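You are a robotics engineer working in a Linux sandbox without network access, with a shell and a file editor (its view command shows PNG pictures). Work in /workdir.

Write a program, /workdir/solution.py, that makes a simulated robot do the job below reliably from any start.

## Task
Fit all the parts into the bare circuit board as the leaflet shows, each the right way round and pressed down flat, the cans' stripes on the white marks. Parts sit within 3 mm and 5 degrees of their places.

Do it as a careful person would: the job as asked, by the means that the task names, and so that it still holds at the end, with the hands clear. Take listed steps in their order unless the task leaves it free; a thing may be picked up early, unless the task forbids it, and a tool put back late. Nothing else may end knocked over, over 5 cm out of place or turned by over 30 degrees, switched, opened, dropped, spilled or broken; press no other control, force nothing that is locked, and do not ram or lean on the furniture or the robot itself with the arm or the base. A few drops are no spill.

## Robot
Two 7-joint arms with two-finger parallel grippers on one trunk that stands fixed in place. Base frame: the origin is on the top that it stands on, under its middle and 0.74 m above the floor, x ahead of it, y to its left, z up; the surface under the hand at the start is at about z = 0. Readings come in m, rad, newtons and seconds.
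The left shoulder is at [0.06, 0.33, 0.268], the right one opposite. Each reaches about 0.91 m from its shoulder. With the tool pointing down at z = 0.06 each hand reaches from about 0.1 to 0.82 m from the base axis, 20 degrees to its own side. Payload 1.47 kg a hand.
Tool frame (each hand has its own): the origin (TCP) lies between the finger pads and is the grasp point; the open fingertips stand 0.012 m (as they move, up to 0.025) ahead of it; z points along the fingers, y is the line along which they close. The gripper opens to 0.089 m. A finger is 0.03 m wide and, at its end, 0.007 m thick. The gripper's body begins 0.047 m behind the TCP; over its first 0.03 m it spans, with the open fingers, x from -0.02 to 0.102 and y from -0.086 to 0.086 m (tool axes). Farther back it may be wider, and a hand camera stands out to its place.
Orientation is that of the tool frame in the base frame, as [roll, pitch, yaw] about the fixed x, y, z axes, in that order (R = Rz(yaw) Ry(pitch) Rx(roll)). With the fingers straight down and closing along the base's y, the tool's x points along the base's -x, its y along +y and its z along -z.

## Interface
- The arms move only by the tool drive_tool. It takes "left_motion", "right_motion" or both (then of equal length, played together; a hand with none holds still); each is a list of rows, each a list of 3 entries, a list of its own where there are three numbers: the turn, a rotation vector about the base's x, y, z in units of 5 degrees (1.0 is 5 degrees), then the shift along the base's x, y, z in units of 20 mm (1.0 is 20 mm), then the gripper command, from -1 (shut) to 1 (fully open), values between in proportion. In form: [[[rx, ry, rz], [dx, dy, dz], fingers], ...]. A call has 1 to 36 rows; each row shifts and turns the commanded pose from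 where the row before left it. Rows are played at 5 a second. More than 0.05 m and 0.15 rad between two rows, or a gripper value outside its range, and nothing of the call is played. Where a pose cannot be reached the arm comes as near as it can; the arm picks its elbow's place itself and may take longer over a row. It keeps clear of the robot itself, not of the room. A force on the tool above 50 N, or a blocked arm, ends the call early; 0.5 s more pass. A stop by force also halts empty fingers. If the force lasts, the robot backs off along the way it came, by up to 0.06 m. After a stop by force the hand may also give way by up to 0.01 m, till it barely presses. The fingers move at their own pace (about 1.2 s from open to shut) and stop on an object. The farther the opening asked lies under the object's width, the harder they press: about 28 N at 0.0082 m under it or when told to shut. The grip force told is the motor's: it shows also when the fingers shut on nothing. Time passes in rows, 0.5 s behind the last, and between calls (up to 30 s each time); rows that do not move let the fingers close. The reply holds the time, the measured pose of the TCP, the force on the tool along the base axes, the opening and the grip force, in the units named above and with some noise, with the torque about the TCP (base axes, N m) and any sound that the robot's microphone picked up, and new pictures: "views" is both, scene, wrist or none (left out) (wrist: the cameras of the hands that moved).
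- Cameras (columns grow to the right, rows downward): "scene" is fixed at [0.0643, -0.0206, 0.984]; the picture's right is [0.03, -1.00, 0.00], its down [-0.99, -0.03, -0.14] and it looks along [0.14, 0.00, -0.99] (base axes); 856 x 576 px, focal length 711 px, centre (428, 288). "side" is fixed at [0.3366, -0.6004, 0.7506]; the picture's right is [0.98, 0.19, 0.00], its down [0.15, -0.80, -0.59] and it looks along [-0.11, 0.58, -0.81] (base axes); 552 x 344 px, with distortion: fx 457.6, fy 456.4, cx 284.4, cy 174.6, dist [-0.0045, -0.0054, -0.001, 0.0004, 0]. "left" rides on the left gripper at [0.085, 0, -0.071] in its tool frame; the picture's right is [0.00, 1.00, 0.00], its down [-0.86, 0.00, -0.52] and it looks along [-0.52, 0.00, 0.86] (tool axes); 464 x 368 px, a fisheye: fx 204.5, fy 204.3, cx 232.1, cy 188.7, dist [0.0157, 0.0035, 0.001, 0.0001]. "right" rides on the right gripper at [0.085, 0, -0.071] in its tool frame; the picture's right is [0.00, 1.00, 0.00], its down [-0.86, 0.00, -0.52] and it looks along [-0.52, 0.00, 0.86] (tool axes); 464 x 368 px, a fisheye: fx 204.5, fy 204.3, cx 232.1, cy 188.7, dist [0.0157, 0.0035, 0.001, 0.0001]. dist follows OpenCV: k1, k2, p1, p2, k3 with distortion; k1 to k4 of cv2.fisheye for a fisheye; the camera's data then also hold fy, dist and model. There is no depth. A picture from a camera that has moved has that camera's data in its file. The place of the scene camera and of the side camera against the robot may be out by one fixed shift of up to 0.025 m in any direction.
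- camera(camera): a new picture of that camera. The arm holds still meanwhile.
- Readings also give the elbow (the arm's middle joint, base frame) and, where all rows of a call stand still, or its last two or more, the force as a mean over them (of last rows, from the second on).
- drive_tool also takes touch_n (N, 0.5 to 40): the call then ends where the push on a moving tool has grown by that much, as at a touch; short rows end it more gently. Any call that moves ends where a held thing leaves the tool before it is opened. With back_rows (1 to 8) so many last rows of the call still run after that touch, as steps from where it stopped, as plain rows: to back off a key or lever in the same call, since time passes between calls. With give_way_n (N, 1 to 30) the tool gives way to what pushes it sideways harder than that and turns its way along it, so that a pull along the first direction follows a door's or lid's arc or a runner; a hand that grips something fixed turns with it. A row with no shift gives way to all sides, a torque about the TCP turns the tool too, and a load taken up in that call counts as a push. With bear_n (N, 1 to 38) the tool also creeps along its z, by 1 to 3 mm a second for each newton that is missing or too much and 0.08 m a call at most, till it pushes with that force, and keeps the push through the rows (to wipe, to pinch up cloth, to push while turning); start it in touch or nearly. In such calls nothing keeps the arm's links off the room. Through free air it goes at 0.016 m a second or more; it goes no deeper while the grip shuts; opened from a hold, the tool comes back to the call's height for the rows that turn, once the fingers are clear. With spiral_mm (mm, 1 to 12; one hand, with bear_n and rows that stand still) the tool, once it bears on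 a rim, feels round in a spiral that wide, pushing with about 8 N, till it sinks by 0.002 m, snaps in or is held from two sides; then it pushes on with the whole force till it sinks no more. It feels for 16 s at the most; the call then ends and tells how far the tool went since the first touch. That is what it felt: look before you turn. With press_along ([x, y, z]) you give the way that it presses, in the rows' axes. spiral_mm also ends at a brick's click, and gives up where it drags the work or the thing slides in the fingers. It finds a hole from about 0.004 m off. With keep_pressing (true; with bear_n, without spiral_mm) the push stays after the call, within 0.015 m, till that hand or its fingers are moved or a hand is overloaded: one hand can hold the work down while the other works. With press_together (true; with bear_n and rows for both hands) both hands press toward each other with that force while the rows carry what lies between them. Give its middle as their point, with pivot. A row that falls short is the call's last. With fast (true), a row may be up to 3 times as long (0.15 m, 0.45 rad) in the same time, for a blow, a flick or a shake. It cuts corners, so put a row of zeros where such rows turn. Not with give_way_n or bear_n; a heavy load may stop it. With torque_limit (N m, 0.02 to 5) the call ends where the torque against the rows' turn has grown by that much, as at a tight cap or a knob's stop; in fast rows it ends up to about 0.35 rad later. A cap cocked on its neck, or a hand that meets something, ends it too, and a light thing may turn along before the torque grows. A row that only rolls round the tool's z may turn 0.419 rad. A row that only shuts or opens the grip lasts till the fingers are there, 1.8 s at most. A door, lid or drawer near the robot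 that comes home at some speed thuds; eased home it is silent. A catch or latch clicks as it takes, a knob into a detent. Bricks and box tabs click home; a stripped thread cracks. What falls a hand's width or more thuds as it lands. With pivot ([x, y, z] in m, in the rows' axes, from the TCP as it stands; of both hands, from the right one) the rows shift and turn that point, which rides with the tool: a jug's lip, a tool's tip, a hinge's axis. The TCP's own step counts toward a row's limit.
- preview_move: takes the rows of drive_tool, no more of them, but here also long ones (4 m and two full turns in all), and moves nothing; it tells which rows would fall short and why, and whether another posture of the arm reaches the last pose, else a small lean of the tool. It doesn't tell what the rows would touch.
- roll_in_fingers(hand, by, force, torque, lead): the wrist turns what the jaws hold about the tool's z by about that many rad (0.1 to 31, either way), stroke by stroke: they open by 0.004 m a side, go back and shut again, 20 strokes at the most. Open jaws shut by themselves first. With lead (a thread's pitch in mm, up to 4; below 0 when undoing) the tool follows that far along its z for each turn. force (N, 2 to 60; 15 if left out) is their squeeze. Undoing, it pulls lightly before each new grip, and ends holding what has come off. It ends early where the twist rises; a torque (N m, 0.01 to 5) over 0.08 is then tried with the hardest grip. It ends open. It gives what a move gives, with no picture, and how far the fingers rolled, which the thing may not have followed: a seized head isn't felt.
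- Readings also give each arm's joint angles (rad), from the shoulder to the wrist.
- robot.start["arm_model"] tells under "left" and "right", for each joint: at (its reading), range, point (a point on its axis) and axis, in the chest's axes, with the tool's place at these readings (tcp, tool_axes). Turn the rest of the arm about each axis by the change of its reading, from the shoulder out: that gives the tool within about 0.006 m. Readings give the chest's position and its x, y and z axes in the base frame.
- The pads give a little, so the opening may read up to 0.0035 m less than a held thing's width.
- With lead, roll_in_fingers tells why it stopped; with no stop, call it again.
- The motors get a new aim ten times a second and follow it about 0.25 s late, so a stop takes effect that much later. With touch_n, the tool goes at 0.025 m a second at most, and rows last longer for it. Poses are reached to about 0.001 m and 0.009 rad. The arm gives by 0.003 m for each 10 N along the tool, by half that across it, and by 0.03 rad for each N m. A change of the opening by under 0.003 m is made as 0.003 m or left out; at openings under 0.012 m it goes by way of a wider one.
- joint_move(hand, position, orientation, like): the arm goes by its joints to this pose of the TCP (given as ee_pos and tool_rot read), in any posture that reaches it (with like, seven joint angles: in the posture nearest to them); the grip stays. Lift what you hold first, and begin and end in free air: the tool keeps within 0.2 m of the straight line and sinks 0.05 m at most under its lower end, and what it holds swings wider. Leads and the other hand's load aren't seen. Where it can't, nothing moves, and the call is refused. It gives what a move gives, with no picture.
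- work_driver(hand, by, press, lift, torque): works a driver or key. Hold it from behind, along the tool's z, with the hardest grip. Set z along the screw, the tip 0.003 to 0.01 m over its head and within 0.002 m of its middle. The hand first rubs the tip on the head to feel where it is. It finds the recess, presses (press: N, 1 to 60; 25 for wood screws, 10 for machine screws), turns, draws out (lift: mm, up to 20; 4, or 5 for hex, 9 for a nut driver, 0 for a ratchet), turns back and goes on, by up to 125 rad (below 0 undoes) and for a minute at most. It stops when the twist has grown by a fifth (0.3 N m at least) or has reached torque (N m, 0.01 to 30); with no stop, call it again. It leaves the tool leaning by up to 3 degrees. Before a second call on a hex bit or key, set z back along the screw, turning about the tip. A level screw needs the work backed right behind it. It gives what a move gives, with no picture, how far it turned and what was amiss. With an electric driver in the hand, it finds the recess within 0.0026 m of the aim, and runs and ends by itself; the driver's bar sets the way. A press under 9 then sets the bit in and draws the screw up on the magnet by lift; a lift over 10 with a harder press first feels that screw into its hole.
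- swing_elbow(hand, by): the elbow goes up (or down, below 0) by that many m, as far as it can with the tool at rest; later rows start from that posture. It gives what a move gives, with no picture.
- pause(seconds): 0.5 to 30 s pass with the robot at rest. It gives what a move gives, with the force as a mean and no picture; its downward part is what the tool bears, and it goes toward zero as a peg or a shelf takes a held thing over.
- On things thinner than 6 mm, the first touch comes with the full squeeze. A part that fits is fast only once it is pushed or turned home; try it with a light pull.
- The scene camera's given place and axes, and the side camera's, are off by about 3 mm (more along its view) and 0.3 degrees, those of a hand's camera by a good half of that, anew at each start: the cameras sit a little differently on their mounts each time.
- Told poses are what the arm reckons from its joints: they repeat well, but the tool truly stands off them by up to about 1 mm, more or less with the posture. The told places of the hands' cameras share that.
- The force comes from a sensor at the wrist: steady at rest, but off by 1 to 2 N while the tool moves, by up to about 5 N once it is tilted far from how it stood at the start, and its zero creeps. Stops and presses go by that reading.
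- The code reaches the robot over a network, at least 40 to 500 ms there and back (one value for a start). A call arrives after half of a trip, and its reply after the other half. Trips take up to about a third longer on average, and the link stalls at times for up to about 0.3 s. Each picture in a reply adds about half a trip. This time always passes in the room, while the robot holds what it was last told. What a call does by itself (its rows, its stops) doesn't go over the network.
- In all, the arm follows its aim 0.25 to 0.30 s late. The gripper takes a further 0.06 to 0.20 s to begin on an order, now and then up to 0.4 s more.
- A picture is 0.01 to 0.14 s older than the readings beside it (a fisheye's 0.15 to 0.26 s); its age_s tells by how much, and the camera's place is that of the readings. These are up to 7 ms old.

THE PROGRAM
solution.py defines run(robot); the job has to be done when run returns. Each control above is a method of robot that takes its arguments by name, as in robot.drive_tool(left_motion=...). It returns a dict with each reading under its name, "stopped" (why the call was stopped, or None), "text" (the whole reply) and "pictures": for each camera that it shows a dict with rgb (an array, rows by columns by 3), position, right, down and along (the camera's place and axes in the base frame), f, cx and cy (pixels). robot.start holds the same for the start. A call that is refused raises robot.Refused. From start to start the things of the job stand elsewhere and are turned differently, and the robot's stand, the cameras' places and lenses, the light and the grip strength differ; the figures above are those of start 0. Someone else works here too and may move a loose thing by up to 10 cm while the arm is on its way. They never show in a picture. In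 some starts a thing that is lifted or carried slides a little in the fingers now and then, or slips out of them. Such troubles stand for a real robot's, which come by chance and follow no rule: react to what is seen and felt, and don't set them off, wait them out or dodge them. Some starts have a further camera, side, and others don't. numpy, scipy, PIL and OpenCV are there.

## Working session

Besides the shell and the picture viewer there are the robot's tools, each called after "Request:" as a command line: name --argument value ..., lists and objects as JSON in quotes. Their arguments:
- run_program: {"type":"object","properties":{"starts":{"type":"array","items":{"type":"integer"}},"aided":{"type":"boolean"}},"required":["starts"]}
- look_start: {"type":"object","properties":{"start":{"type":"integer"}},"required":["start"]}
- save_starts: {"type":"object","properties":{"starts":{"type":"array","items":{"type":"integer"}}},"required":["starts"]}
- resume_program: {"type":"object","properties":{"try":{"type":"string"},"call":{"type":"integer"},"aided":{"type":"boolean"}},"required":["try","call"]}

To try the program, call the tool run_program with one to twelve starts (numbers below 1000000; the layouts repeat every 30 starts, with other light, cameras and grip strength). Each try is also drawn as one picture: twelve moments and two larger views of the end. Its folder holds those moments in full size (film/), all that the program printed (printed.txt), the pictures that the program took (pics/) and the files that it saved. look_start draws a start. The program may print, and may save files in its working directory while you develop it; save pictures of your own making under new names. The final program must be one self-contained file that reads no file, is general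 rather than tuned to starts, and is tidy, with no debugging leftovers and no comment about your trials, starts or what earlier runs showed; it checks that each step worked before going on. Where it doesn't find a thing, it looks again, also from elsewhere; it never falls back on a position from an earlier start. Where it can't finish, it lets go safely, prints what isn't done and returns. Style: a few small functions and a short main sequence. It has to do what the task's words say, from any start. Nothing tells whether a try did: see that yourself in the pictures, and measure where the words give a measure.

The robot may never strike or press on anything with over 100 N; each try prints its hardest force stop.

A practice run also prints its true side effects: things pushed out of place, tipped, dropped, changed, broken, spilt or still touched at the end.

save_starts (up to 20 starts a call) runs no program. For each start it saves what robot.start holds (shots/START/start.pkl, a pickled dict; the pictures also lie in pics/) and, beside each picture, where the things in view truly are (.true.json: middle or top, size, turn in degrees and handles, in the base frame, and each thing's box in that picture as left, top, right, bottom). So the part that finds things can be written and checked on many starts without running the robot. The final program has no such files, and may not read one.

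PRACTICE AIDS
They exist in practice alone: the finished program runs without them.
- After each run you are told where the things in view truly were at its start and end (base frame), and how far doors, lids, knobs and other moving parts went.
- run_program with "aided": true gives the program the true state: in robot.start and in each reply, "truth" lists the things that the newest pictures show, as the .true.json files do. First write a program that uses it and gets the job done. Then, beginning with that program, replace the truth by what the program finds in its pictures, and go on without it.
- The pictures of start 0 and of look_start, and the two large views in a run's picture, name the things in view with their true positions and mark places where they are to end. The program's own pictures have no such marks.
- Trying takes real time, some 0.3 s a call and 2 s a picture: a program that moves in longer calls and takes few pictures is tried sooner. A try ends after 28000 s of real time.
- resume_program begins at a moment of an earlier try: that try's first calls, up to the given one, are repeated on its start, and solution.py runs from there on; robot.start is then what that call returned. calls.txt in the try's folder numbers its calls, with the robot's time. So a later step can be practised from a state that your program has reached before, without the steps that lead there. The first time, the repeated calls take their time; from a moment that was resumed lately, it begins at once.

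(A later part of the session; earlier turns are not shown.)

```bash
cd /workdir && wc -l src/*.py && cat build.sh && cat src/a_kit.py src/b_view.py src/c_board.py
```

```text
  242 src/a_kit.py
  212 src/b_view.py
   91 src/c_board.py
  163 src/d_find.py
  200 src/e_hand.py
   92 src/f_bench.py
  110 src/g_grip.py
  153 src/h_insert.py
  182 src/i_fallen.py
   58 src/j_job.py
 1503 total
#!/bin/sh
# usage: build.sh [dev files...]
cat src/[a-y]_*.py "$@" > solution.py && python3 -c "import ast;ast.parse(open('solution.py').read())" && wc -l solution.py
"""Fit the parts into the circuit board in the leaflet's order, guided by the hand cameras.

Lengths are in metres, except in the drawings of the kit, which are in millimetres. A part's
frame has x to its right, y to its back and z up, from the middle of its pins on its underside;
the board's frame has the same axes, from the middle of its top.
"""
import contextlib
import copy
import functools
import itertools
from collections import namedtuple

import cv2
import numpy as np
from scipy.ndimage import gaussian_filter
from scipy.optimize import least_squares
from scipy.spatial import ConvexHull
from scipy.spatial.transform import Rotation

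MM = 0.001
X, Y, Z = np.eye(3)
HUB = np.array([0.27, 0, 0.13])  # a place for the tool in easy reach of both hands, and above all parts
SHOULDERS = {1: np.array([0.06, 0.33]), -1: np.array([0.06, -0.33])}
FEET = [*SHOULDERS.values(), np.zeros(2)]  # where the two arms and the trunk stand on the bench


# ---------------------------------------------------------------- poses

def pose(place=(0, 0, 0), axes=np.eye(3)):
    matrix = np.eye(4)
    matrix[:3, :3], matrix[:3, 3] = axes, place
    return matrix


def turn(axis, degrees):
    return Rotation.from_rotvec(np.radians(degrees) * np.asarray(axis)).as_matrix()


def turn_between(start, end):
    return Rotation.from_matrix(end[:3, :3] @ start[:3, :3].T).as_rotvec()


def nudged(frame, step, about=None):
    """The frame shifted by step[:3] and turned by step[3:] about a point, by default its origin."""
    about = frame[:3, 3] if about is None else about
    axes = Rotation.from_rotvec(step[3:]).as_matrix()
    return pose(about + step[:3] - axes @ about, axes) @ frame


def carried(frame, points):
    return np.asarray(points) @ frame[:3, :3].T + frame[:3, 3]


def unit(vectors):
    return vectors / np.linalg.norm(vectors, axis=-1, keepdims=True)


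def degrees_between(start, end):
    return np.degrees(np.linalg.norm(turn_between(start, end)))


def righting(up):
    """The least turn that brings a direction upright."""
    return Rotation.align_vectors([Z], [up])[0]


inverse = np.linalg.inv


# ---------------------------------------------------------------- the kit

Solid = namedtuple("Solid", "material normals offsets faces corners")
MATERIALS = dict(black=(36, 36, 39), metal=(175, 177, 182), blue=(32, 80, 155), yellow=(185, 175, 62),
                 green=(45, 115, 72), red=(150, 42, 48), orange=(175, 92, 33), brown=(88, 64, 58),
                 copper=(122, 72, 37), tan=(140, 128, 80), shaded=(85, 85, 88), lettering=(105, 130, 180))
SIGHTS = np.array([turn(Z, 137.5 * n) @ turn(Y, np.degrees(np.arccos(z))) @ Z
                   for n, z in enumerate(np.linspace(-0.995, 0.995, 200))])
PIN = 6 * MM


def prism(material, outline, low, high, axis=2):
    """A convex solid: an anticlockwise outline drawn out along an axis. Round sides are one face."""
    outline = np.array(outline, float)
    count = len(outline)
    sides = unit((np.roll(outline, -1, 0) - outline) @ [[0, -1], [1, 0]])
    normals = np.vstack([np.c_[sides, np.zeros(count)], -Z, Z])
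    offsets = np.r_[(sides * outline).sum(1), -low, high]
    faces = np.r_[np.arange(count) * (count == 4), 4, 5]
    corners = np.array([(*point, height) for point in outline for height in (low, high)])
    return Solid(material, np.roll(normals, axis + 1, 1), offsets * MM, faces, np.roll(corners, axis + 1, 1) * MM)


def box(material, x, y, z):
    """A box; each side is given as a range, or as a width about the middle."""
    (x0, x1), (y0, y1) = (side if isinstance(side, tuple) else (-side / 2, side / 2) for side in (x, y))
    return prism(material, [(x0, y0), (x1, y0), (x1, y1), (x0, y1)], *z)


def arc(radius, degrees=range(0, 360, 15), middle=(0, 0)):
    return middle + radius * np.c_[np.cos(np.radians(degrees)), np.sin(np.radians(degrees))]


def can(material, radius, height):
    return [prism(material, arc(radius), 0, height),
            prism("metal", arc(0.8 * radius), height - 1, height + 0.1),
            prism("metal", arc(radius + 0.2, range(-122, -57, 16)), 0.11 * height, height - 0.3)]


def hull(corners):
    planes = np.unique(ConvexHull(corners).equations.round(6), axis=0)
    return Solid(None, planes[:, :3], -planes[:, 3], np.zeros(len(planes), int), corners)


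def gaps(points, things):
    """For each point: how far it lies outside the nearest of some things, each a convex solid and its pose."""
    return np.min([(carried(inverse(frame), points) @ solid.normals.T - solid.offsets).max(-1)
                   for solid, frame in things], axis=0)


def cast(solids, frame, origin, rays):
    """For each ray: the face that it meets first (6 numbers a solid, -1 for none) and its distance."""
    local = inverse(frame)
    origin, rays = carried(local, origin), (rays.reshape(-1, 3) @ local[:3, :3].T).astype(np.float32)
    face, depth = np.full(len(rays), -1), np.full(len(rays), np.inf, np.float32)
    for number, solid in enumerate(solids):
        slope = solid.normals.astype(np.float32) @ rays.T + 1e-9
        distance = (solid.offsets - solid.normals @ origin).astype(np.float32)[:, None] / slope
        entries = np.where(slope < 0, distance, 0)
        entry = entries.max(0)
        hit = np.flatnonzero((entry < np.where(slope > 0, distance, np.inf).min(0)) & (entry < depth) & (entry > 0))
        face[hit], depth[hit] = 6 * number + solid.faces[entries[:, hit].argmax(0)], entry[hit]
    return face, depth


def facing_grid(middle, ahead, radius, step):
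    """A square of points across a line of sight, set askew so that no edge runs along its rows."""
    across = turn(ahead, 27) @ unit(np.cross(ahead, np.eye(3)[np.abs(ahead).argmin()]))
    axes = np.array([across, np.cross(ahead, across)])
    ticks = np.arange(-radius, radius + step, step)
    return middle + np.dstack(np.meshgrid(ticks, ticks)) @ axes, axes


class Kind:
    """A kind of part: its body, its pins, and how far above its underside the fingertips go."""

    def __init__(self, name, body, pins, tip, pin_width=1.0, rolls=False):
        self.name, self.body, self.tip, self.rolls = name, body, tip * MM, rolls
        self.pins, self.pin_width = np.array([(x, y, 0) for x, y in pins]) * MM, pin_width * MM
        self.whole = body + [box("metal", (x - pin_width / 2, x + pin_width / 2), (y - 0.5, y + 0.5), (-PIN / MM, 0))
                             for x, y in pins]
        self.materials = sorted({solid.material for solid in body})
        self.hull = hull(np.vstack([solid.corners for solid in body]))
        self.low, self.high = self.hull.corners.min(0), self.hull.corners.max(0)
        self.size, self.middle = self.high - self.low, (self.high + self.low) / 2
        self.radius = np.linalg.norm(self.hull.corners - self.middle, axis=1).max()

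    def looks(self):
        """For each of the SIGHTS: evenly spread points of the body that show, their materials, and each one's area."""
        step = self.radius / 11
        materials = np.array([self.materials.index(solid.material) for solid in self.body] + [-1])
        points, shown = [], []
        for sight in SIGHTS:
            eye = self.middle + 0.15 * sight
            rays = unit(facing_grid(self.middle, -sight, self.radius, step)[0].reshape(-1, 3) - eye)
            face, depth = cast(self.body, pose(), eye, rays)
            order = np.argsort(depth)
            points.append(eye + rays[order] * np.minimum(depth[order], 0.15 + self.radius)[:, None])
            shown.append(materials[face[order] // 6])
        count = (np.array(shown) >= 0).sum(1).max()
        return np.array(points, np.float32)[:, :count], np.array(shown)[:, :count], (step / MM) ** 2

    def rests(self):
        """The ways to rest on level ground, standing in holes first: which way is up, and the height of the middle."""
        shell, rests = hull(np.vstack([solid.corners for solid in self.whole])), []
        for height, *down in sorted(zip(shell.offsets - shell.normals @ self.middle, *shell.normals.T)):
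            up = -np.array(down)
            if gaps(self.middle - height * up, [(shell, pose())]) < 0.4 * MM and all(up @ old < 0.95 for old, _ in rests):
                rests.append((up, height))
        return [(Z, self.middle[2]), *rests]


RELAY = Kind("relay", [box("blue", 19, 15.4, (0, 15.5)), box("lettering", 13, 2, (15, 15.6))],
             [(-6, 6), (7, 0), (-6, -6)], 3)
BUZZER = Kind("buzzer", [prism("black", arc(6), 0, 9.5), prism("metal", arc(1, range(0, 360, 45)), 9, 9.6)],
              [(-3.8, 0), (3.8, 0)], 2, rolls=True)
SMALL_TRANSFORMER = Kind("small transformer", [
    box("black", 18, 16, (0, 3)), box("blue", 19, 6, (3, 18)), box("yellow", 12.5, 14.5, (4.5, 15))],
    [(0, 6), (-6, -6), (6, -6)], 4)
TERMINAL = Kind("terminal", [box("green", 16, 12, (0, 17))]
                + [prism("metal", arc(2.3, range(0, 360, 30), (x, 0)), 16, 17.1) for x in (-3.8, 3.8)]
                + [box("black", (x - 2.2, x + 2.2), (-6.1, -5), (2.3, 7.3)) for x in (-3.8, 3.8)],
                [(-3.8, 0), (3.8, 0)], 4)
FILM = Kind("film capacitor", [box("red", 24.8, 9.2, (0.6, 19))], [(-11, 0), (11, 0)], 5)
FUSE = Kind("fuse", [box("orange", 19, 5, (0, 10)), box("orange", 19, 6, (10, 12.5))],
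            [(-4.6, 0), (4.6, 0)], 3.5, pin_width=5)
BLACK_CAN = Kind("black can", can("black", 8, 26.3), [(0, 3.75), (0, -3.75)], 10, rolls=True)
CARD = Kind("control card", [
    box("green", 40, 1.6, (3.5, 28)), box("black", 34, 4, (0, 3.5)),
    box("black", (-14, 2), (-3.5, -0.8), (12, 20)), box("blue", (7.5, 16.5), (-5, -0.8), (14.5, 23.5))],
    [(-15, 0), (-10, 0), (15, 0)], 16)
HEAT_SINK = Kind("heat sink", [box("metal", 56, (-3.5, -0.5), (0, 38))]
                 + [box("shaded", (x - 0.6, x + 0.6), (-0.5, 8.5), (0, 38)) for x in np.linspace(-27.4, 27.4, 11)]
                 + [box("shaded", 54, (-0.5, -0.4), (0, 37.8))]
                 + [box("black", (x - 5, x + 5), (-8, -3.5), (4, 13)) for x in (-17, 0, 17)],
                 [(-24, 0), (24, 0), (0, -7)], 22)
BROWN_CAN = Kind("brown can", can("brown", 12.5, 39.3), [(0, 5), (0, -5)], 22, rolls=True)
INDUCTOR = Kind("inductor", [box("tan", 16, 26, (0, 2))]
                + [prism("copper", arc(r, middle=(0, 19.5)), -x, x, axis=0) for r, x in ((17.6, 4), (15.3, 7.2))],
                [(0, 10), (0, -10)], 15)
LARGE_TRANSFORMER = Kind("large transformer", [
    box("black", 36, 38, (0, 4)), box("yellow", 42, 15, (1.5, 42)), box("yellow", 29, 33, (10, 34)),
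    box("black", 33, 35, (34, 35.5)), box("metal", 32, 9, (41, 42.1))],
    [(-10, 16), (10, 16), (-15, -16), (-5, -16), (5, -16), (15, -16)], 18)
STRIPED = (BLACK_CAN, BROWN_CAN)
KEYED = (RELAY, SMALL_TRANSFORMER, LARGE_TRANSFORMER)  # these look alike from front and back, but their pins don't

Site = namedtuple("Site", "name kind x y z")
LEAFLET = [
    Site("K1", RELAY, 82, -38, 0), Site("BZ", BUZZER, -26, -28, 0),
    Site("T2", SMALL_TRANSFORMER, -52, -38, 0), Site("J1", TERMINAL, -84, -38, 0),
    Site("C5", FILM, 46, -19, 0), Site("C6", FILM, 46, -42, 0),
    Site("F1", FUSE, -84, 34, 8), Site("F2", FUSE, -84, 8, 8),
    Site("C1", BLACK_CAN, -52, 40, 0), Site("C2", BLACK_CAN, -52, 16, 0), Site("C3", BLACK_CAN, -52, -8, 0),
    Site("U1", CARD, 4, -42, 0),
    Site("Q1", HEAT_SINK, -4, 44, 0), Site("Q2", HEAT_SINK, 64, 44, 0),
    Site("C4", BROWN_CAN, 46, 10, 0), Site("L1", INDUCTOR, 84, 4, 0),
    Site("T1", LARGE_TRANSFORMER, -4, 3, 0)]
MAT_TOP, BOARD_TOP = 14 * MM, 20 * MM
BOARD_SIZE = (200 * MM, 110 * MM)
HOLDER = ([box(None, 242, 146, (-20, 0))]
          + [box(None, (x - 9, x + 9), (y - 4, y + 4), (0, 6)) for x in (-106, 106) for y in (-22, 24)]
          + [box(None, (-96, -72), (y - 4, y + 4), (0, 8)) for y in (8, 34)])


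def seat(site):
    """A site's pose on the board."""
    return pose(np.array([site.x, site.y, site.z]) * MM)


PADS = np.vstack([carried(seat(site), site.kind.pins) for site in LEAFLET if not site.z])


# ---------------------------------------------------------------- pictures

def blur(image, sigma):
    return cv2.GaussianBlur(image.astype(np.float32), (0, 0), sigma)


def colour_bins(rgb):
    return (np.log1p(np.clip(rgb, 0, 255) / 12) * 15.4).astype(int) @ [48 * 48, 48, 1]


def colour_density(colours):
    counts = np.bincount(colour_bins(colours).ravel(), minlength=48 ** 3).reshape(48, 48, 48)
    return gaussian_filter((counts / counts.sum()).astype(np.float32), 1.0).ravel()


def material_density(material, ground):
    """The colours that a material takes on in light and shade, with gloss, and blurred into its ground."""
    lit = np.geomspace(0.3, 1.5, 24)[:, None] * MATERIALS[material]
    cast_on = [lit * tint for tint in (1, (1.05, 1, 0.95), (0.95, 1, 1.05), (ground / ground.mean()) ** 0.6)]
    return colour_density(np.array([(colours + gloss) * (1 - mix) + mix * ground
                                    for colours in cast_on for gloss in (-4, 5) for mix in (0, 0.02, 0.1, 0.2)]))


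def told_pose(picture):
    axes = Rotation.from_matrix(np.column_stack([picture["right"], picture["down"], picture["along"]]))
    return pose(picture["position"], axes.as_matrix())


class View:
    """A picture of a fisheye hand camera, taken with the tool at a pose; mount is the camera's pose on the tool."""

    def __init__(self, picture, tool, mount):
        self.rgb, self.dist = picture["rgb"].astype(np.float32), np.r_[1, picture["dist"]][::-1]
        self.focus, self.centre = np.array([picture["f"], picture["fy"]]), np.array([picture["cx"], picture["cy"]])
        self.tool = tool
        self.remount(mount)
        self.open = np.zeros(self.rgb.shape[:2], np.uint8)
        above_gripper = self.open[1:int(0.85 * len(self.open))]
        cv2.circle(above_gripper, self.centre.astype(int), int(0.47 * self.rgb.shape[1]), 1, -1)

    def remount(self, mount):
        frame = self.tool @ mount
        self.place, self.axes = frame[:3, 3], frame[:3, :3]
        return self

    def pixels(self, points):
        local = (points - self.place) @ self.axes
        aside = np.hypot(local[..., :1], local[..., 1:2]) + 1e-12
        angle = np.arctan2(aside, local[..., 2:])
        return self.centre + self.focus * local[..., :2] * angle * np.polyval(self.dist, angle ** 2) / aside

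    def cells(self, points):
        columns, rows = np.moveaxis(self.pixels(points).round().astype(int), -1, 0)
        return rows.clip(0, self.open.shape[0] - 1), columns.clip(0, self.open.shape[1] - 1)

    def sample(self, points):
        """The colours seen at a grid of points."""
        return cv2.remap(self.rgb, self.pixels(points).astype(np.float32), None, cv2.INTER_CUBIC)

    def covers(self, points):
        return self.open[self.cells(points)] > 0

    def without(self, things):
        """This view with known things, each a convex solid and its pose, masked out."""
        view = copy.copy(self)
        view.open = self.open.copy()
        for solid, frame in things:
            outline = cv2.convexHull(self.pixels(carried(frame, solid.corners)).round().astype(np.int32))
            cv2.fillConvexPoly(view.open, outline, 0)
        return view

    def past(self, ground, spot):
        """This view with the ground masked out where an edge of it stands between the camera and a spot."""
        view = self.without([])
        points = facing_grid(spot, unit(spot - self.place), 45 * MM, 0.3 * MM)[0].reshape(-1, 3)
        for solid, frame in ground:
            spot_out, eye_out = carried(inverse(frame), [spot, self.place]) @ solid.normals.T - solid.offsets
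            if eye_out[spot_out.argmax()] < 0:
                view.open[self.cells(points[cast([solid], frame, self.place, points - self.place)[0] >= 0])] = 0
        return view

    def against(self, kind, ground):
        """This view with its evidence: per material of a part and pixel, how much likelier the colour is on it
        than on the ground that some pixels show. A last layer is empty."""
        ground = np.vstack([self.rgb[ground][self.open[ground] > 0][::3], [90, 90, 90]])
        own = [material_density(material, np.median(ground, 0) + 1) for material in kind.materials]
        rival = colour_density(np.multiply.outer([1, 0.8, 0.6], ground)) + 0.05 * sum(own) + 1e-4
        bins, view = colour_bins(self.rgb), copy.copy(self)
        layers = [np.log(np.minimum(0.15 + (density + 5e-5) / rival, 7))[bins] * self.open for density in own]
        view.evidence = np.array(layers + [0 * layers[0]])
        return view

    def weighed(self, kind, spot):
        """This view with its evidence for a part at a spot, against the ground around it."""
        inner = 1.3 * self.focus[0] * kind.radius / np.linalg.norm(spot - self.place)
        away = np.hypot(*(np.indices(self.open.shape).T - self.pixels(spot)[::-1]).T)
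        return self.against(kind, (away > inner) & (away < inner + 30))


def agreement(kind, frames, views):
    """For each pose of a part: how well the views show its materials there, in about square millimetres."""
    points, materials, area = kind.looks
    axes, places = frames[:, :3, :3], frames[:, :3, 3]
    total = 0
    for view in views:
        eyes = np.einsum("nji,nj->ni", axes, view.place - places) - kind.middle
        sight = (eyes @ SIGHTS.T).argmax(1)
        rows, columns = view.cells(points[sight] @ axes.transpose(0, 2, 1) + places[:, None])
        total += view.evidence[materials[sight], rows, columns].sum(1)
    return total * area / len(views)


def drawing(kind, frame, view, points):
    """The picture at a grid of points, the same with each face of a part evenly shaded, the faces, and their depths."""
    seen, shown = view.sample(points), view.covers(points)
    rays = unit(points - view.place)
    face, depth = (layer.reshape(shown.shape) for layer in cast(kind.body, frame, view.place, rays))
    drawn = np.zeros_like(seen)
    for number in np.unique(face):
        mask = (face == number) & shown
        shade = blur(seen * mask[..., None], 4) / (blur(mask, 4)[..., None] + 1e-6)
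        drawn += blur(face == number, 1.5)[..., None] * shade
    return seen, drawn, face, depth


def likeness(kind, frames, views):
    """For some poses of a part at one spot: how well its colours show there, and the same less what a drawing of
    it leaves unexplained; both per area of the part."""
    middle = carried(frames[0], kind.middle)
    materials = np.array([kind.materials.index(solid.material) for solid in kind.body] + [-1])
    colours, errors, area = np.zeros((3, len(frames)))
    for view in views:
        points, _ = facing_grid(middle, unit(middle - view.place), kind.radius + 6 * MM, 0.5 * MM)
        shown, cells = view.covers(points), view.cells(points)
        for number, frame in enumerate(frames):
            seen, drawn, face, _ = drawing(kind, frame, view, points)
            colours[number] += view.evidence[(materials[face // 6], *cells)].sum()
            errors[number] += np.log1p(((seen - drawn) ** 2).mean(-1) / 40)[shown].sum()
            area[number] += (face >= 0).sum()
    return colours / area, (colours - 2 * errors) / area.mean()


def pin_marks(kind, frame, views, floor):
    """How well the views show thin lines where a part's pins would be seen above a floor; negative if they don't."""
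    total = 0
    for view, pin in itertools.product(views, kind.pins):
        line = carried(frame, pin - np.outer(np.linspace(0.25, 0.9, 5) * PIN, Z))
        rays = line - view.place
        shown = (cast(kind.body, frame, view.place, rays)[1] > 1) & view.covers(line) & (line[:, 2] > floor)
        if shown.any():
            across = unit(np.cross(frame[:3, 2], rays[0]))
            flank = round(2.5 + abs(across @ frame[:3, 0]) * kind.pin_width / MM)
            offsets = np.outer(np.arange(-flank - 2, flank + 3) * 0.5 * MM, across)
            profile = view.sample(line[shown, None] + offsets).mean(0)
            middle = profile[flank:-flank]
            ridge = ((middle - profile[:5]) * (middle - profile[-5:])).mean(-1).max()
            total += shown.mean() * (np.log1p(max(ridge, 0) / 20) - 0.7)
    return total / len(views) / len(kind.pins)


def edge_equations(kind, frame, view):
    """Normal equations for the step of a part's pose that lays its drawn edges on the picture's."""
    step, middle = 0.35 * MM, carried(frame, kind.middle)
    ahead = unit(middle - view.place)
    points, axes = facing_grid(middle, ahead, kind.radius + 3 * MM, step)
    seen, drawn, face, depth = drawing(kind, frame, view, points)
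    depth = cv2.erode(np.minimum(depth, 9), np.ones((5, 5)))
    edges = blur(cv2.Laplacian(face.astype(np.float32), -1) != 0, 1) > 0.05
    use = edges & (depth < 9) & (blur(view.covers(points), 1.5) > 0.98)
    slope = np.stack(np.gradient(drawn, step, axis=(1, 0)), -1)[use] @ axes
    ray, error = unit(points[use] - view.place)[:, None], (drawn - seen)[use]
    slope -= (slope * ray).sum(-1, keepdims=True) / (ray @ ahead)[..., None] * ahead
    arm = view.place + ray * depth[use][:, None, None] - middle
    weight = 1 / np.sqrt(150 + (error ** 2).mean(-1, keepdims=True)) / 5
    rows = (np.concatenate([slope, np.cross(arm, slope)], -1) * weight[..., None]).reshape(-1, 6)
    return rows.T @ rows, rows.T @ (error * weight).ravel()


def in_units(spread):
    """A pose's doubt, given along (mm) and about (degrees) the base axes, in metres and radians."""
    return np.array(spread) * np.repeat([MM, np.radians(1)], 3)


def refine(kind, frame, views, spread):
    """A part's pose fitted to its edges in the views."""
    prior, total = np.diag(in_units(spread) ** -2), np.zeros(6)
    for _ in range(14):
        matrices, sides = zip(*(edge_equations(kind, frame, view) for view in views))
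        step = 1.3 * np.linalg.solve(sum(matrices) + prior, sum(sides) - prior @ total)
        frame, total = nudged(frame, step, carried(frame, kind.middle)), total + step
        if np.linalg.norm(step[:3]) + np.linalg.norm(step[3:]) * kind.radius < 0.03 * MM:
            break
    return frame


def climb(kind, frames, views, spread, keep):
    """The most agreeing of some poses, each bettered by ever smaller random steps; best first, with their scores."""
    random = np.random.default_rng(0)
    frames = frames[np.argsort(-agreement(kind, frames, views))[:keep]]
    for scale in np.geomspace(1, 0.15, 10):
        steps = scale * in_units(spread) * random.normal(size=(len(frames), 24, 6))
        steps[:, 0] = 0
        axes = Rotation.from_rotvec(steps[..., 3:].reshape(-1, 3)).as_matrix().reshape(-1, 24, 3, 3)
        trials = np.repeat(frames[:, None], 24, 1)
        trials[..., :3, :3] = axes @ trials[..., :3, :3]
        trials[..., :3, 3] += steps[..., :3] + (frames[:, None] - trials)[..., :3, :3] @ kind.middle
        scores = agreement(kind, trials.reshape(-1, 4, 4), views).reshape(-1, 24)
        frames = trials[np.arange(len(frames)), scores.argmax(1)]
    order = np.argsort(-scores.max(1))
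    return frames[order], scores.max(1)[order]


# ---------------------------------------------------------------- the board

def level_grid(middle, radius, step):
    ticks = np.arange(-round(radius / step), round(radius / step) + 1) * step
    return middle + np.dstack(np.meshgrid(ticks, ticks)) @ np.array([X, Y])


def peak(scores):
    """The best score of a map, and its (column, row) from the map's middle, to a part of a cell."""
    row, column = np.unravel_index(scores.argmax(), scores.shape)
    place = np.array([column, row], float)
    for axis, (line, at) in enumerate([(scores[row], column), (scores[:, column], row)]):
        if 0 < at < len(line) - 1:
            before, top, after = line[at - 1:at + 2]
            place[axis] += (before - after) / (2 * (before - 2 * top + after) - 1e-9)
    return scores.max(), place - (np.array(scores.shape[::-1]) - 1) / 2


def seen_pads(view, board, reach):
    """The solder pads that show within reach of where they should be, and their pixels."""
    step = 0.2 * MM
    radius = np.linalg.norm(level_grid(0, 2.4 * MM, step), axis=-1)
    ring = blur((radius > 1 * MM) & (radius < 2.1 * MM), 1.5)
    found, pixels = [], []
    for pad in PADS:
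        patch = carried(board, level_grid(pad, 2.4 * MM + reach, step))
        if view.covers(patch).all():
            score, place = peak(cv2.matchTemplate(view.sample(patch)[..., 0].copy(), ring, cv2.TM_CCOEFF_NORMED))
            if score > 0.6 and np.abs(place).max() * step < reach - step:
                found.append(pad)
                pixels.append(view.pixels(carried(board, pad + np.r_[place * step, 0])))
    return np.reshape(found, (-1, 3)), np.reshape(pixels, (-1, 2))


def fit_board(views, board, mount, reaches, doubt):
    """The board's pose and the camera's mount from the pads in the views, and how many pads agree.

    doubt scales how far the mount may change: 1 to calibrate, near 0 to keep it."""
    spread = doubt * np.repeat([4 * MM, np.radians(0.4)], 3)
    step = np.zeros(12)

    def moved(step):
        return nudged(board, step[:6]), nudged(mount, step[6:])

    def errors(step, seen):
        frame, camera = moved(step)
        misses = [(view.remount(camera).pixels(carried(frame, points)) - pixels).ravel()
                  for view, (points, pixels) in zip(views, seen)]
        level = np.r_[(frame[2, 3] - BOARD_TOP) / MM, frame[:2, 2] / 0.01]
        return np.concatenate([0.3 * step[6:] / spread, 0.3 * level, *misses])

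    for reach in reaches:
        seen = [seen_pads(view.remount(moved(step)[1]), moved(step)[0], reach) for view in views]
        step = least_squares(errors, step, loss="cauchy", f_scale=0.5, x_scale=MM, args=[seen]).x
    return *moved(step), int((np.abs(errors(step, seen)[9:]).reshape(-1, 2).max(1) < 0.6).sum())


def patches(views, height, test):
    """The pose and sides of each level patch at a height whose colour passes a test in all near views."""
    step = 1.5 * MM
    points = level_grid(HUB * [1, 1, 0] + height * Z, 0.54, step)
    shown, failed = np.zeros((2, *points.shape[:2]), bool)
    for view in views:
        near = view.covers(points) & (np.linalg.norm((points - view.place)[..., :2], axis=-1) < 0.22)
        shown |= near
        failed |= near & ~test(*np.moveaxis(view.sample(points), -1, 0))
    mask = (blur(shown & ~failed, 1.5) > 0.4).astype(np.uint8)
    for outline in cv2.findContours(mask, cv2.RETR_EXTERNAL, cv2.CHAIN_APPROX_SIMPLE)[0]:
        centre, sides, angle = cv2.minAreaRect(outline)
        axes = turn(Z, angle + 90 * (sides[0] < sides[1]))
        yield pose(points[0, 0] + np.r_[centre, 0] * step, axes), np.sort(sides)[::-1] * step


def find_board(view, mount):
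    """The bare board's pose, from its green face and its pads; None if it doesn't show."""
    for frame, sides in patches([view], BOARD_TOP, lambda r, g, b: (g > 1.2 * b) & (g > 1.5 * r)):
        if np.abs(sides - BOARD_SIZE).max() < 12 * MM:
            fits = [fit_board([view], frame @ pose(axes=turn(Z, half)), mount, (4 * MM, 2 * MM), 0.01)
                    for half in (0, 180)]
            board, _, count = max(fits, key=lambda fit: fit[2])
            if count >= 10:
                return board
    return None


def find_mats(views):
    return [(box(None, *sides / MM, (-MAT_TOP / MM, 0)), frame)
            for frame, sides in patches(views, MAT_TOP, lambda r, g, b: (r > 1.25 * g) & (b > 0.95 * g))
            if sides.min() > 0.08]
```

```bash
cd /workdir && cat src/d_find.py src/e_hand.py
```

```text
# ---------------------------------------------------------------- finding parts

def views_of(kind, spot, views):
    """The nearest views that show a spot, weighed for a part there."""
    away = {view: np.linalg.norm(view.place - spot) for view in views if view.covers(spot)}
    near = [view for view in sorted(away, key=away.get)[:4] if away[view] < 1.35 * min(away.values())]
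    return [view.weighed(kind, spot) for view in near]


def likely_spots(kind, views, points, allowed, count):
    """The allowed points of a grid around which the views show most of a kind's materials."""
    total, weights = 0, 1e-9
    for view in views:
        cells = view.cells(points)
        weight = view.open[cells] / np.linalg.norm(points - view.place, axis=-1) ** 4
        evidence = view.against(kind, view.cells(points[allowed])).evidence.max(0)[cells]
        total, weights = total + weight * evidence, weights + weight
    size = kind.radius / np.linalg.norm(points[0, 1] - points[0, 0])
    total = blur(total / weights * allowed, 0.4 * size)
    tops = (total == cv2.dilate(total, np.ones((int(size) * 2 + 1,) * 2))) & (total > 0.1)
    return points[tops][np.argsort(-total[tops])[:count]]


def placings(kind, directions, middle, reach):
    """A part in some directions, with its middle at or near a point."""
    ticks = (-reach, 0, reach)
    return np.array([pose(middle + [x, y, 0] - axes @ kind.middle, axes)
                     for axes in directions for x in ticks for y in ticks])


def all_round(directions):
    return [turn(Z, yaw) @ axes for yaw in range(0, 360, 15) for axes in directions]


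def showing(kind, score):
    """A score as a share of what a part gets that shows clearly."""
    _, materials, area = kind.looks
    return score / (1.9 * area * (materials >= 0).sum(1).mean())


def stand_at(kind, spot, views, board):
    """A part that stands in a mat near a spot: its best pose that faces as the board does and its best of all,
    and how well each shows."""
    middle = np.r_[spot[:2], board[2, 3] - BOARD_TOP + MAT_TOP + kind.middle[2]]
    square = turn(Z, np.degrees(np.arctan2(board[1, 0], board[0, 0])))
    guesses = placings(kind, all_round([square]), middle, 0.25 * kind.radius)
    climbs = [climb(kind, guesses[:9], views, (2, 2, 0, 0, 0, 0), 3), climb(kind, guesses, views, (2, 2, 0, 0, 0, 8), 6)]
    return [frames[0] for frames, _ in climbs], np.array([showing(kind, scores[0]) for _, scores in climbs])


def find_standing(kind, views, mats, board):
    """The rough pose of a part that stands in a mat; None if none shows."""
    points = level_grid(HUB * [1, 1, 0] + (MAT_TOP + 0.7 * kind.size[2]) * Z, 0.54, 3 * MM)
    on_mat = gaps(points * [1, 1, 0] + MAT_TOP * Z, mats) < 5 * MM
    best, found = 0.15, None
    for spot in likely_spots(kind, views, points, on_mat, 4):
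        near = views_of(kind, spot, views)
        if near:
            frames, scores = stand_at(kind, spot, near, board)
            if scores.max() > best:
                best, found = scores.max(), frames[int(scores[1] > scores[0] + 0.15)]
    return found


def confirm_standing(kind, seen, view, board):
    """The exact pose of a part that was seen in a mat, from a close view; None if it isn't there.
    It is taken to face as the board does unless the view shows that it doesn't."""
    middle = carried(seen, kind.middle)
    views, ahead = [view.weighed(kind, middle)], unit((middle - view.place) * [1, 1, 0])
    (square, free), _ = stand_at(kind, middle, views, board)
    steps = max(round(kind.radius / (12 * MM)), 1)
    frames = [refine(kind, free, views, (2, 2, 0.01, 0.01, 0.01, 10))]
    frames += [refine(kind, pose(step * 2.5 * MM * ahead) @ square, views, (2, 2, 0.01, 0.01, 0.01, 0.01))
               for step in range(-steps, steps + 1)]
    colours, scores = likeness(kind, frames, views)
    scores[0] -= 0.2
    best = scores.argmax()
    return frames[best] if colours[best] > 0.1 else None


def roll_of_can(kind, frame, view):
    """The pose of a can in the fingers, which may have rolled and slid down in them."""
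    views = [view.weighed(kind, carried(frame, kind.middle))]
    guesses = [frame @ pose(-slide * MM * Z, turn(Z, roll)) for slide in range(-1, 9) for roll in range(-60, 61, 4)]
    frames, _ = climb(kind, np.array(guesses), views, (0, 0, 1, 0, 0, 3), 4)
    return refine(kind, frames[0], views, (0.3, 0.3, 3, 0.1, 0.1, 10))


def ground_under(points, ground):
    """The height of the ground under some points."""
    tops = [carried(frame, solid.corners)[:, 2].max() for solid, frame in ground]
    return np.max([top * (gaps(points * [1, 1, 0] + (top - 2 * MM) * Z, [thing]) < 0)
                   for top, thing in zip(tops, ground)], axis=0)


def lie_at(kind, middle, views, keep):
    """Poses of a part that lies in any way about a point, the most agreeing first, and their scores."""
    guesses = placings(kind, all_round([righting(up).as_matrix() for up, _ in kind.rests]), middle, 0.25 * kind.radius)
    best = agreement(kind, guesses, views).reshape(-1, 9).argmax(1)
    return climb(kind, guesses[best + 9 * np.arange(len(best))], views, (2, 2, 2, 6, 6, 8), keep)


def find_lying(kind, views, ground, board):
    """The places in front of the robot where a part seems to lie, the likeliest first."""
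    points = level_grid(HUB * [1, 1, 0], 0.54, 3 * MM)
    off_robot = np.min([np.linalg.norm(points[..., :2] - foot, axis=-1) for foot in FEET], axis=0) > 0.075
    in_reach = off_robot & (np.abs(points[..., 0] - HUB[0]) < 0.22)
    on_board = (np.abs(carried(inverse(board), points)[..., :2]) < np.array(BOARD_SIZE) / 2).all(-1)
    height = ground_under(points, ground)
    surface = np.digitize(height, [MAT_TOP / 2, (MAT_TOP + BOARD_TOP) / 2]) + on_board  # bench, mat, holder or board
    points[..., 2], found = height + kind.size.min() / 2, []
    for number in np.unique(surface):
        for spot in likely_spots(kind, views, points, in_reach & (surface == number), 3):
            near = views_of(kind, spot, views)
            if near:
                frames, scores = lie_at(kind, spot, near, 8)
                found.append((showing(kind, scores[0]), *carried(frames[0], kind.middle)))
    return [np.array(middle) for score, *middle in sorted(found, reverse=True) if score > 0.15]


def middle_of(kind, spot, views):
    """The point near a spot at which the views agree in showing a kind's materials."""
    points = np.array([level_grid(spot + rise * MM * Z, 25 * MM, 2.5 * MM) for rise in range(-10, 40, 2)])
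    sigma = 0.4 * views[0].focus[0] * kind.radius / np.linalg.norm(views[0].place - spot)
    total = sum(blur(view.evidence[:-1].max(0), sigma)[view.cells(points)] for view in views)
    return points.reshape(-1, 3)[total.argmax()]


def settled(kind, frame, ground):
    """A part's pose laid flat on the ground, in the nearest of its rests."""
    middle = carried(frame, kind.middle)
    height = middle[2] - ground_under(middle, ground)
    up, rest = max(kind.rests, key=lambda rest: rest[0] @ frame[2, :3] - abs(rest[1] - height))
    return nudged(frame, np.r_[0, 0, rest - height, righting(frame[:3, :3] @ up).as_rotvec()], middle)


def confirm_lying(kind, spot, views, ground):
    """The exact pose of a part that lies near a spot, from close views, and how well its colours show there.
    It is taken to lie flat unless the views show that it doesn't. Only its pins tell how a buzzer has rolled."""
    views = [view.past(ground, spot).weighed(kind, spot) for view in views]
    rolls = [pose(axes=turn(Z, angle)) for angle in range(0, 180, 6 if kind is BUZZER else 180)]
    pins = functools.partial(pin_marks, kind, views=views, floor=ground_under(spot, ground))
    telling, distinct = np.s_[:3, 2:3] if kind is BUZZER else np.s_[:3, :3], []
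    for frame in lie_at(kind, middle_of(kind, spot, views), views, 200 if kind is BUZZER else 60)[0]:
        if len(distinct) < 10 and all((frame * other)[telling].sum(0).min() < 0.87 for other in distinct):
            distinct.append(frame)
    frames = [refine(kind, frame, views, (3, 3, 3, 10, 10, 10)) for frame in distinct]
    frames += [refine(kind, settled(kind, frame, ground), views, (3, 3, 0.3, 0.01, 0.01, 10)) for frame in frames]
    frames = [max((frame @ roll for roll in rolls), key=pins) for frame in frames]
    colours, scores = likeness(kind, frames, views)
    scores += [0.3 * np.tanh(2 * pins(frame)) + 0.1 * (number >= len(distinct)) for number, frame in enumerate(frames)]
    return frames[scores.argmax()], colours[scores.argmax()]


def confirm_held(kind, frame, ahead, views):
    """The exact pose of a part in the other hand, which points ahead; the part may have slid, and a can rolled."""
    views = [view.weighed(kind, carried(frame, kind.middle)) for view in views]
    guesses = [pose(slide * MM * ahead) @ frame @ pose(axes=turn(Z, roll))
               for slide in range(-2, 12, 2) for roll in range(0, 360, 8 if kind in STRIPED else 360)]
    frames, _ = climb(kind, np.array(guesses), views, (1, 1, 1, 1.5, 1.5, 1.5), 6)
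    return refine(kind, frames[0], views, (2, 2, 2, 4, 4, 4))


# ---------------------------------------------------------------- the hands

DOWN = turn(Y, 180)
WIDEST = 89 * MM
PARKED = [0.6, -0.9, -0.87, 2.2, -0.64, 1.6, -2.35]  # joint angles that turn a shoulder out of the other arm's way
EASY = (35, 300)  # the headings that leave the wrist some room to turn either way
Grip = namedtuple("Grip", "kind held width")  # held: the part's pose in the tool's frame


class Trouble(Exception):
    """A step did not go as planned."""


class Astray(Trouble):
    """A hand did not get where it was sent."""


def pointing_down(place, yaw=0, pitch=0):
    return pose(place, turn(Z, yaw) @ turn(Y, pitch) @ DOWN)


def backed(tool, distance):
    return tool @ pose(-distance * Z)


def yaw_of(tool):
    _, _, z, w = Rotation.from_matrix(tool[:3, :3] @ DOWN.T).as_quat()
    return np.degrees(2 * np.arctan2(z, w))


def raised(tool):
    """The tool drawn back along its fingers to the height at which it travels."""
    return backed(tool, max(HUB[2] - tool[2, 3], 0) / max(-tool[2, 2], 0.5))


def fingertip(opening):
    """How far the fingertips stand ahead of the tool's origin."""
    return np.interp(opening / MM, [30, 45, 60, 89], [25, 23.7, 21, 12.5]) * MM


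def fingers(opening, stroke=0):
    """The fingers' pads, shanks and links in the tool's frame, with the room they need to open by a stroke."""
    tip, half = fingertip(opening) / MM, opening / MM / 2
    return [box(None, width, (side * half, side * (half + thick + stroke / MM / 2))[::side], (tip - back, tip - front))
            for side in (1, -1)
            for width, thick, front, back in ((30, 7, 0, 38), (19, 13, 6.5, 38), (22, 19, 38, 50), (26, 36, 50, 70))]


class Hand:
    """One arm: its readings, the pose it was last sent to, its camera's mount, and the board as it sees it."""

    def __init__(self, robot, name, side):
        self.robot, self.name, self.side = robot, name, side
        self.board, self.grip, self.asked, self.snapped = None, None, WIDEST, False
        self.rest = pointing_down([0.33, 0.55 * side, 0.30], 50 * side)
        self.read(robot.start)
        self.aim = self.tool
        self.mount = inverse(self.tool) @ told_pose(robot.start["pictures"][name])

    def read(self, reply):
        axes = Rotation.from_euler("xyz", reply[self.name + "_tool_rot"]).as_matrix()
        self.tool = pose(reply[self.name + "_ee_pos"], axes)
        self.force, self.opening = np.array(reply[self.name + "_contact_force"]), reply[self.name + "_opening"]
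        self.joints = np.array(reply[self.name + "_joint angles"])
        self.snapped |= "snap" in reply.get("text", "")

    def rows(self, goals, pace, turning):
        rows, fingers_at = [], float(np.clip(2 * self.asked / WIDEST - 1, -1, 1))
        for start, goal in zip([self.aim, *goals], goals):
            shift, angle = goal[:3, 3] - start[:3, 3], np.degrees(turn_between(start, goal))
            count = int(max(np.linalg.norm(shift) / pace, np.linalg.norm(angle) / turning)) + 1
            rows += [[(angle / 5 / count).tolist(), (shift / 0.02 / count).tolist(), fingers_at]] * count
        return rows

    def drive(self, goals, pace=40 * MM, **options):
        """Go through some poses; the reply is returned. A part that leaves the fingers is a trouble."""
        rows = self.rows(goals, pace, 8)
        for first in range(0, len(rows), 36):
            reply = self.robot.drive_tool(**{self.name + "_motion": rows[first:first + 36]}, **options)
            cut_short = reply["stopped"] or "out of reach" in reply["text"]
            if cut_short:
                break
        self.read(reply)
        self.aim = self.tool if cut_short else goals[-1]
        if self.grip and self.opening < max(self.grip.width - 5 * MM, 1 * MM):
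            self.grip = None
            raise Trouble("the part slipped out of the fingers")
        return reply

    def move(self, *goals, pace=40 * MM, **options):
        """Go through some poses in free air, and check the arrival."""
        self.drive(goals, pace, **options)
        if np.linalg.norm((self.aim - self.tool)[:3, 3]) > 2 * MM:
            self.drive([self.aim] * 3)
        give = (0.7 + 0.4 * max(np.linalg.norm(self.force) - 3, 0)) * MM  # by how much the aim can differ from the tool
        shift, angle = (self.aim - self.tool)[:3, 3], turn_between(self.tool, self.aim)
        self.aim = nudged(self.tool, np.r_[shift.clip(-give, give), angle.clip(-0.006, 0.006)])
        if np.linalg.norm((goals[-1] - self.tool)[:3, 3]) > 5 * MM or degrees_between(self.tool, goals[-1]) > 3.5:
            raise Astray(f"the {self.name} hand did not get where it was sent")

    def bearing(self, place):
        """The direction of a place from the shoulder, in degrees toward the arm's own side."""
        out = place[:2] - SHOULDERS[self.side]
        return self.side * np.degrees(np.arctan2(out[1], out[0]))

    def heading(self, tool):
        """The tool's yaw from the arm's own direction, in degrees along the range that the wrist can turn."""
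        return (self.side * yaw_of(tool) - self.bearing(tool[:3, 3]) + 15) % 360 - 15

    def headed(self, place, heading):
        return pointing_down(place, self.side * (heading + self.bearing(place)))

    def route(self, goal, hub=HUB):
        """Up, across with the fingers down, and down; a large turn is made at a hub, the way the wrist allows."""
        start = self.aim
        first, last = (self.heading(tool) + self.bearing(tool[:3, 3]) - self.bearing(hub) for tool in (start, goal))
        turning = [self.headed(hub, heading) for heading in np.linspace(first, last, 4).clip(*EASY)]
        leave, arrive = (pointing_down(raised(tool)[:3, 3], yaw_of(tool)) for tool in (start, goal))
        return [raised(start), leave, *(turning if abs(last - first) > 100 else []), arrive, raised(goal), goal]

    def swing_to(self, tool, joints):
        """Rise, and go by the joints to a high pose, in the posture nearest to some angles."""
        self.drive([pose(max(0.24 - self.tool[2, 3], 0) * Z) @ self.tool])
        angles = Rotation.from_matrix(tool[:3, :3]).as_euler("xyz").tolist()
        try:
            reply = self.robot.joint_move(hand=self.name, position=tool[:3, 3].tolist(), orientation=angles, like=joints)
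        except self.robot.Refused as refusal:
            raise Astray(f"the {self.name} arm could not change its posture") from refusal
        self.read(reply)
        self.aim = self.tool

    def travel(self, goal):
        """Go to a far pose; where a joint comes to its end on the way, start anew with the elbow up."""
        try:
            self.move(*self.route(goal))
        except Astray:
            if np.abs(self.joints[::2]).max() < 3:
                raise
            out, heading = goal[:2, 3] - SHOULDERS[self.side], np.clip(self.heading(goal), *EASY)
            place = np.r_[goal[:2, 3] - max(np.linalg.norm(out) - 0.55, 0) * unit(out), 0.24]
            elbow_up = [-11 - self.bearing(place), 0, 0, 130, 0, 60, heading - 175]
            self.swing_to(self.headed(place, heading), np.radians(elbow_up).tolist())
            self.move(*self.route(goal))

    def roll_to(self, goal):
        """Go to a pose close by, rolling about the tool's axis the way the wrist allows."""
        roll = self.side * (self.heading(self.aim) - self.heading(goal))
        self.move(*(self.aim @ pose(axes=turn(Z, roll * part)) for part in (1 / 3, 2 / 3)), goal)

    def park(self):
        """Go out of the other arm's way."""
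        if np.linalg.norm((self.tool - self.rest)[:3, 3]) > 0.02:
            with contextlib.suppress(Astray):
                self.move(*self.route(self.rest, np.array([0.30, 0.17 * self.side, 0.27])))
            if np.abs(self.joints - PARKED).max() > 0.35:
                self.swing_to(self.rest, PARKED)

    def strain(self, tool):
        """How awkward a pose is: with the arm folded or stretched, the gripper near a foot, or the wrist wound up."""
        out, wrist = np.linalg.norm(carried(tool, [0 * Z, -0.3 * Z])[:, :2] - SHOULDERS[self.side], axis=1)
        folded = 3 * max(0.25 - out, 0) + 15 * np.linalg.norm(tool[:2, 2]) * max(0.3 - wrist, 0)
        outline = carried(tool, [(0.1, 0, -0.07), (0, 0.086, -0.07), (0, -0.086, -0.07)])[:, :2]
        crowded = max(np.max([0.13, 0.1, 0.1] - np.linalg.norm(outline - foot, axis=1)) for foot in FEET)
        wound = not EASY[0] - 10 < self.heading(tool) < EASY[1] + 10
        return folded + max(out - 0.62, 0) + 20 * max(crowded, 0) + 0.15 * wound

    def can_reach(self, goal):
        try:
            rows = self.rows(self.route(goal), 1, 179)
            text = self.robot.preview_move(**{self.name + "_motion": rows})["text"]
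        except self.robot.Refused:
            return False
        return "every row is in reach" in text or ("joint 1" in text and "another posture" in text)

    def open(self, width):
        self.grip, self.asked = None, width
        self.drive([self.aim])

    def close_on(self, frame, grip):
        """Go in over a part at a pose, feeling for what may be in the way, and close the fingers on it."""
        tool = frame @ inverse(grip.held)
        self.move(backed(tool, 8 * MM), pace=10 * MM, touch_n=8)
        self.move(tool, pace=2 * MM, touch_n=5)
        self.open(0)
        if abs(self.opening - grip.width) > 4 * MM:
            self.open(min(max(self.opening, grip.width) + 8 * MM, WIDEST))
            raise Trouble("the fingers did not close on the part as planned")
        short = carried(inverse(self.tool), tool[:3, 3]) * [1, 0, 1]
        self.grip = Grip(grip.kind, pose(short) @ grip.held, self.opening)

    def fingers(self):
        return [(solid, self.tool) for solid in fingers(max(self.opening, 0))]

    def look(self):
        """A picture of the hand's camera once the arm has settled, without the fingers."""
        self.drive([self.aim] * 3)
        picture = self.robot.camera(camera=self.name)["pictures"][self.name]
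        return View(picture, self.tool, self.mount).without(self.fingers())
```

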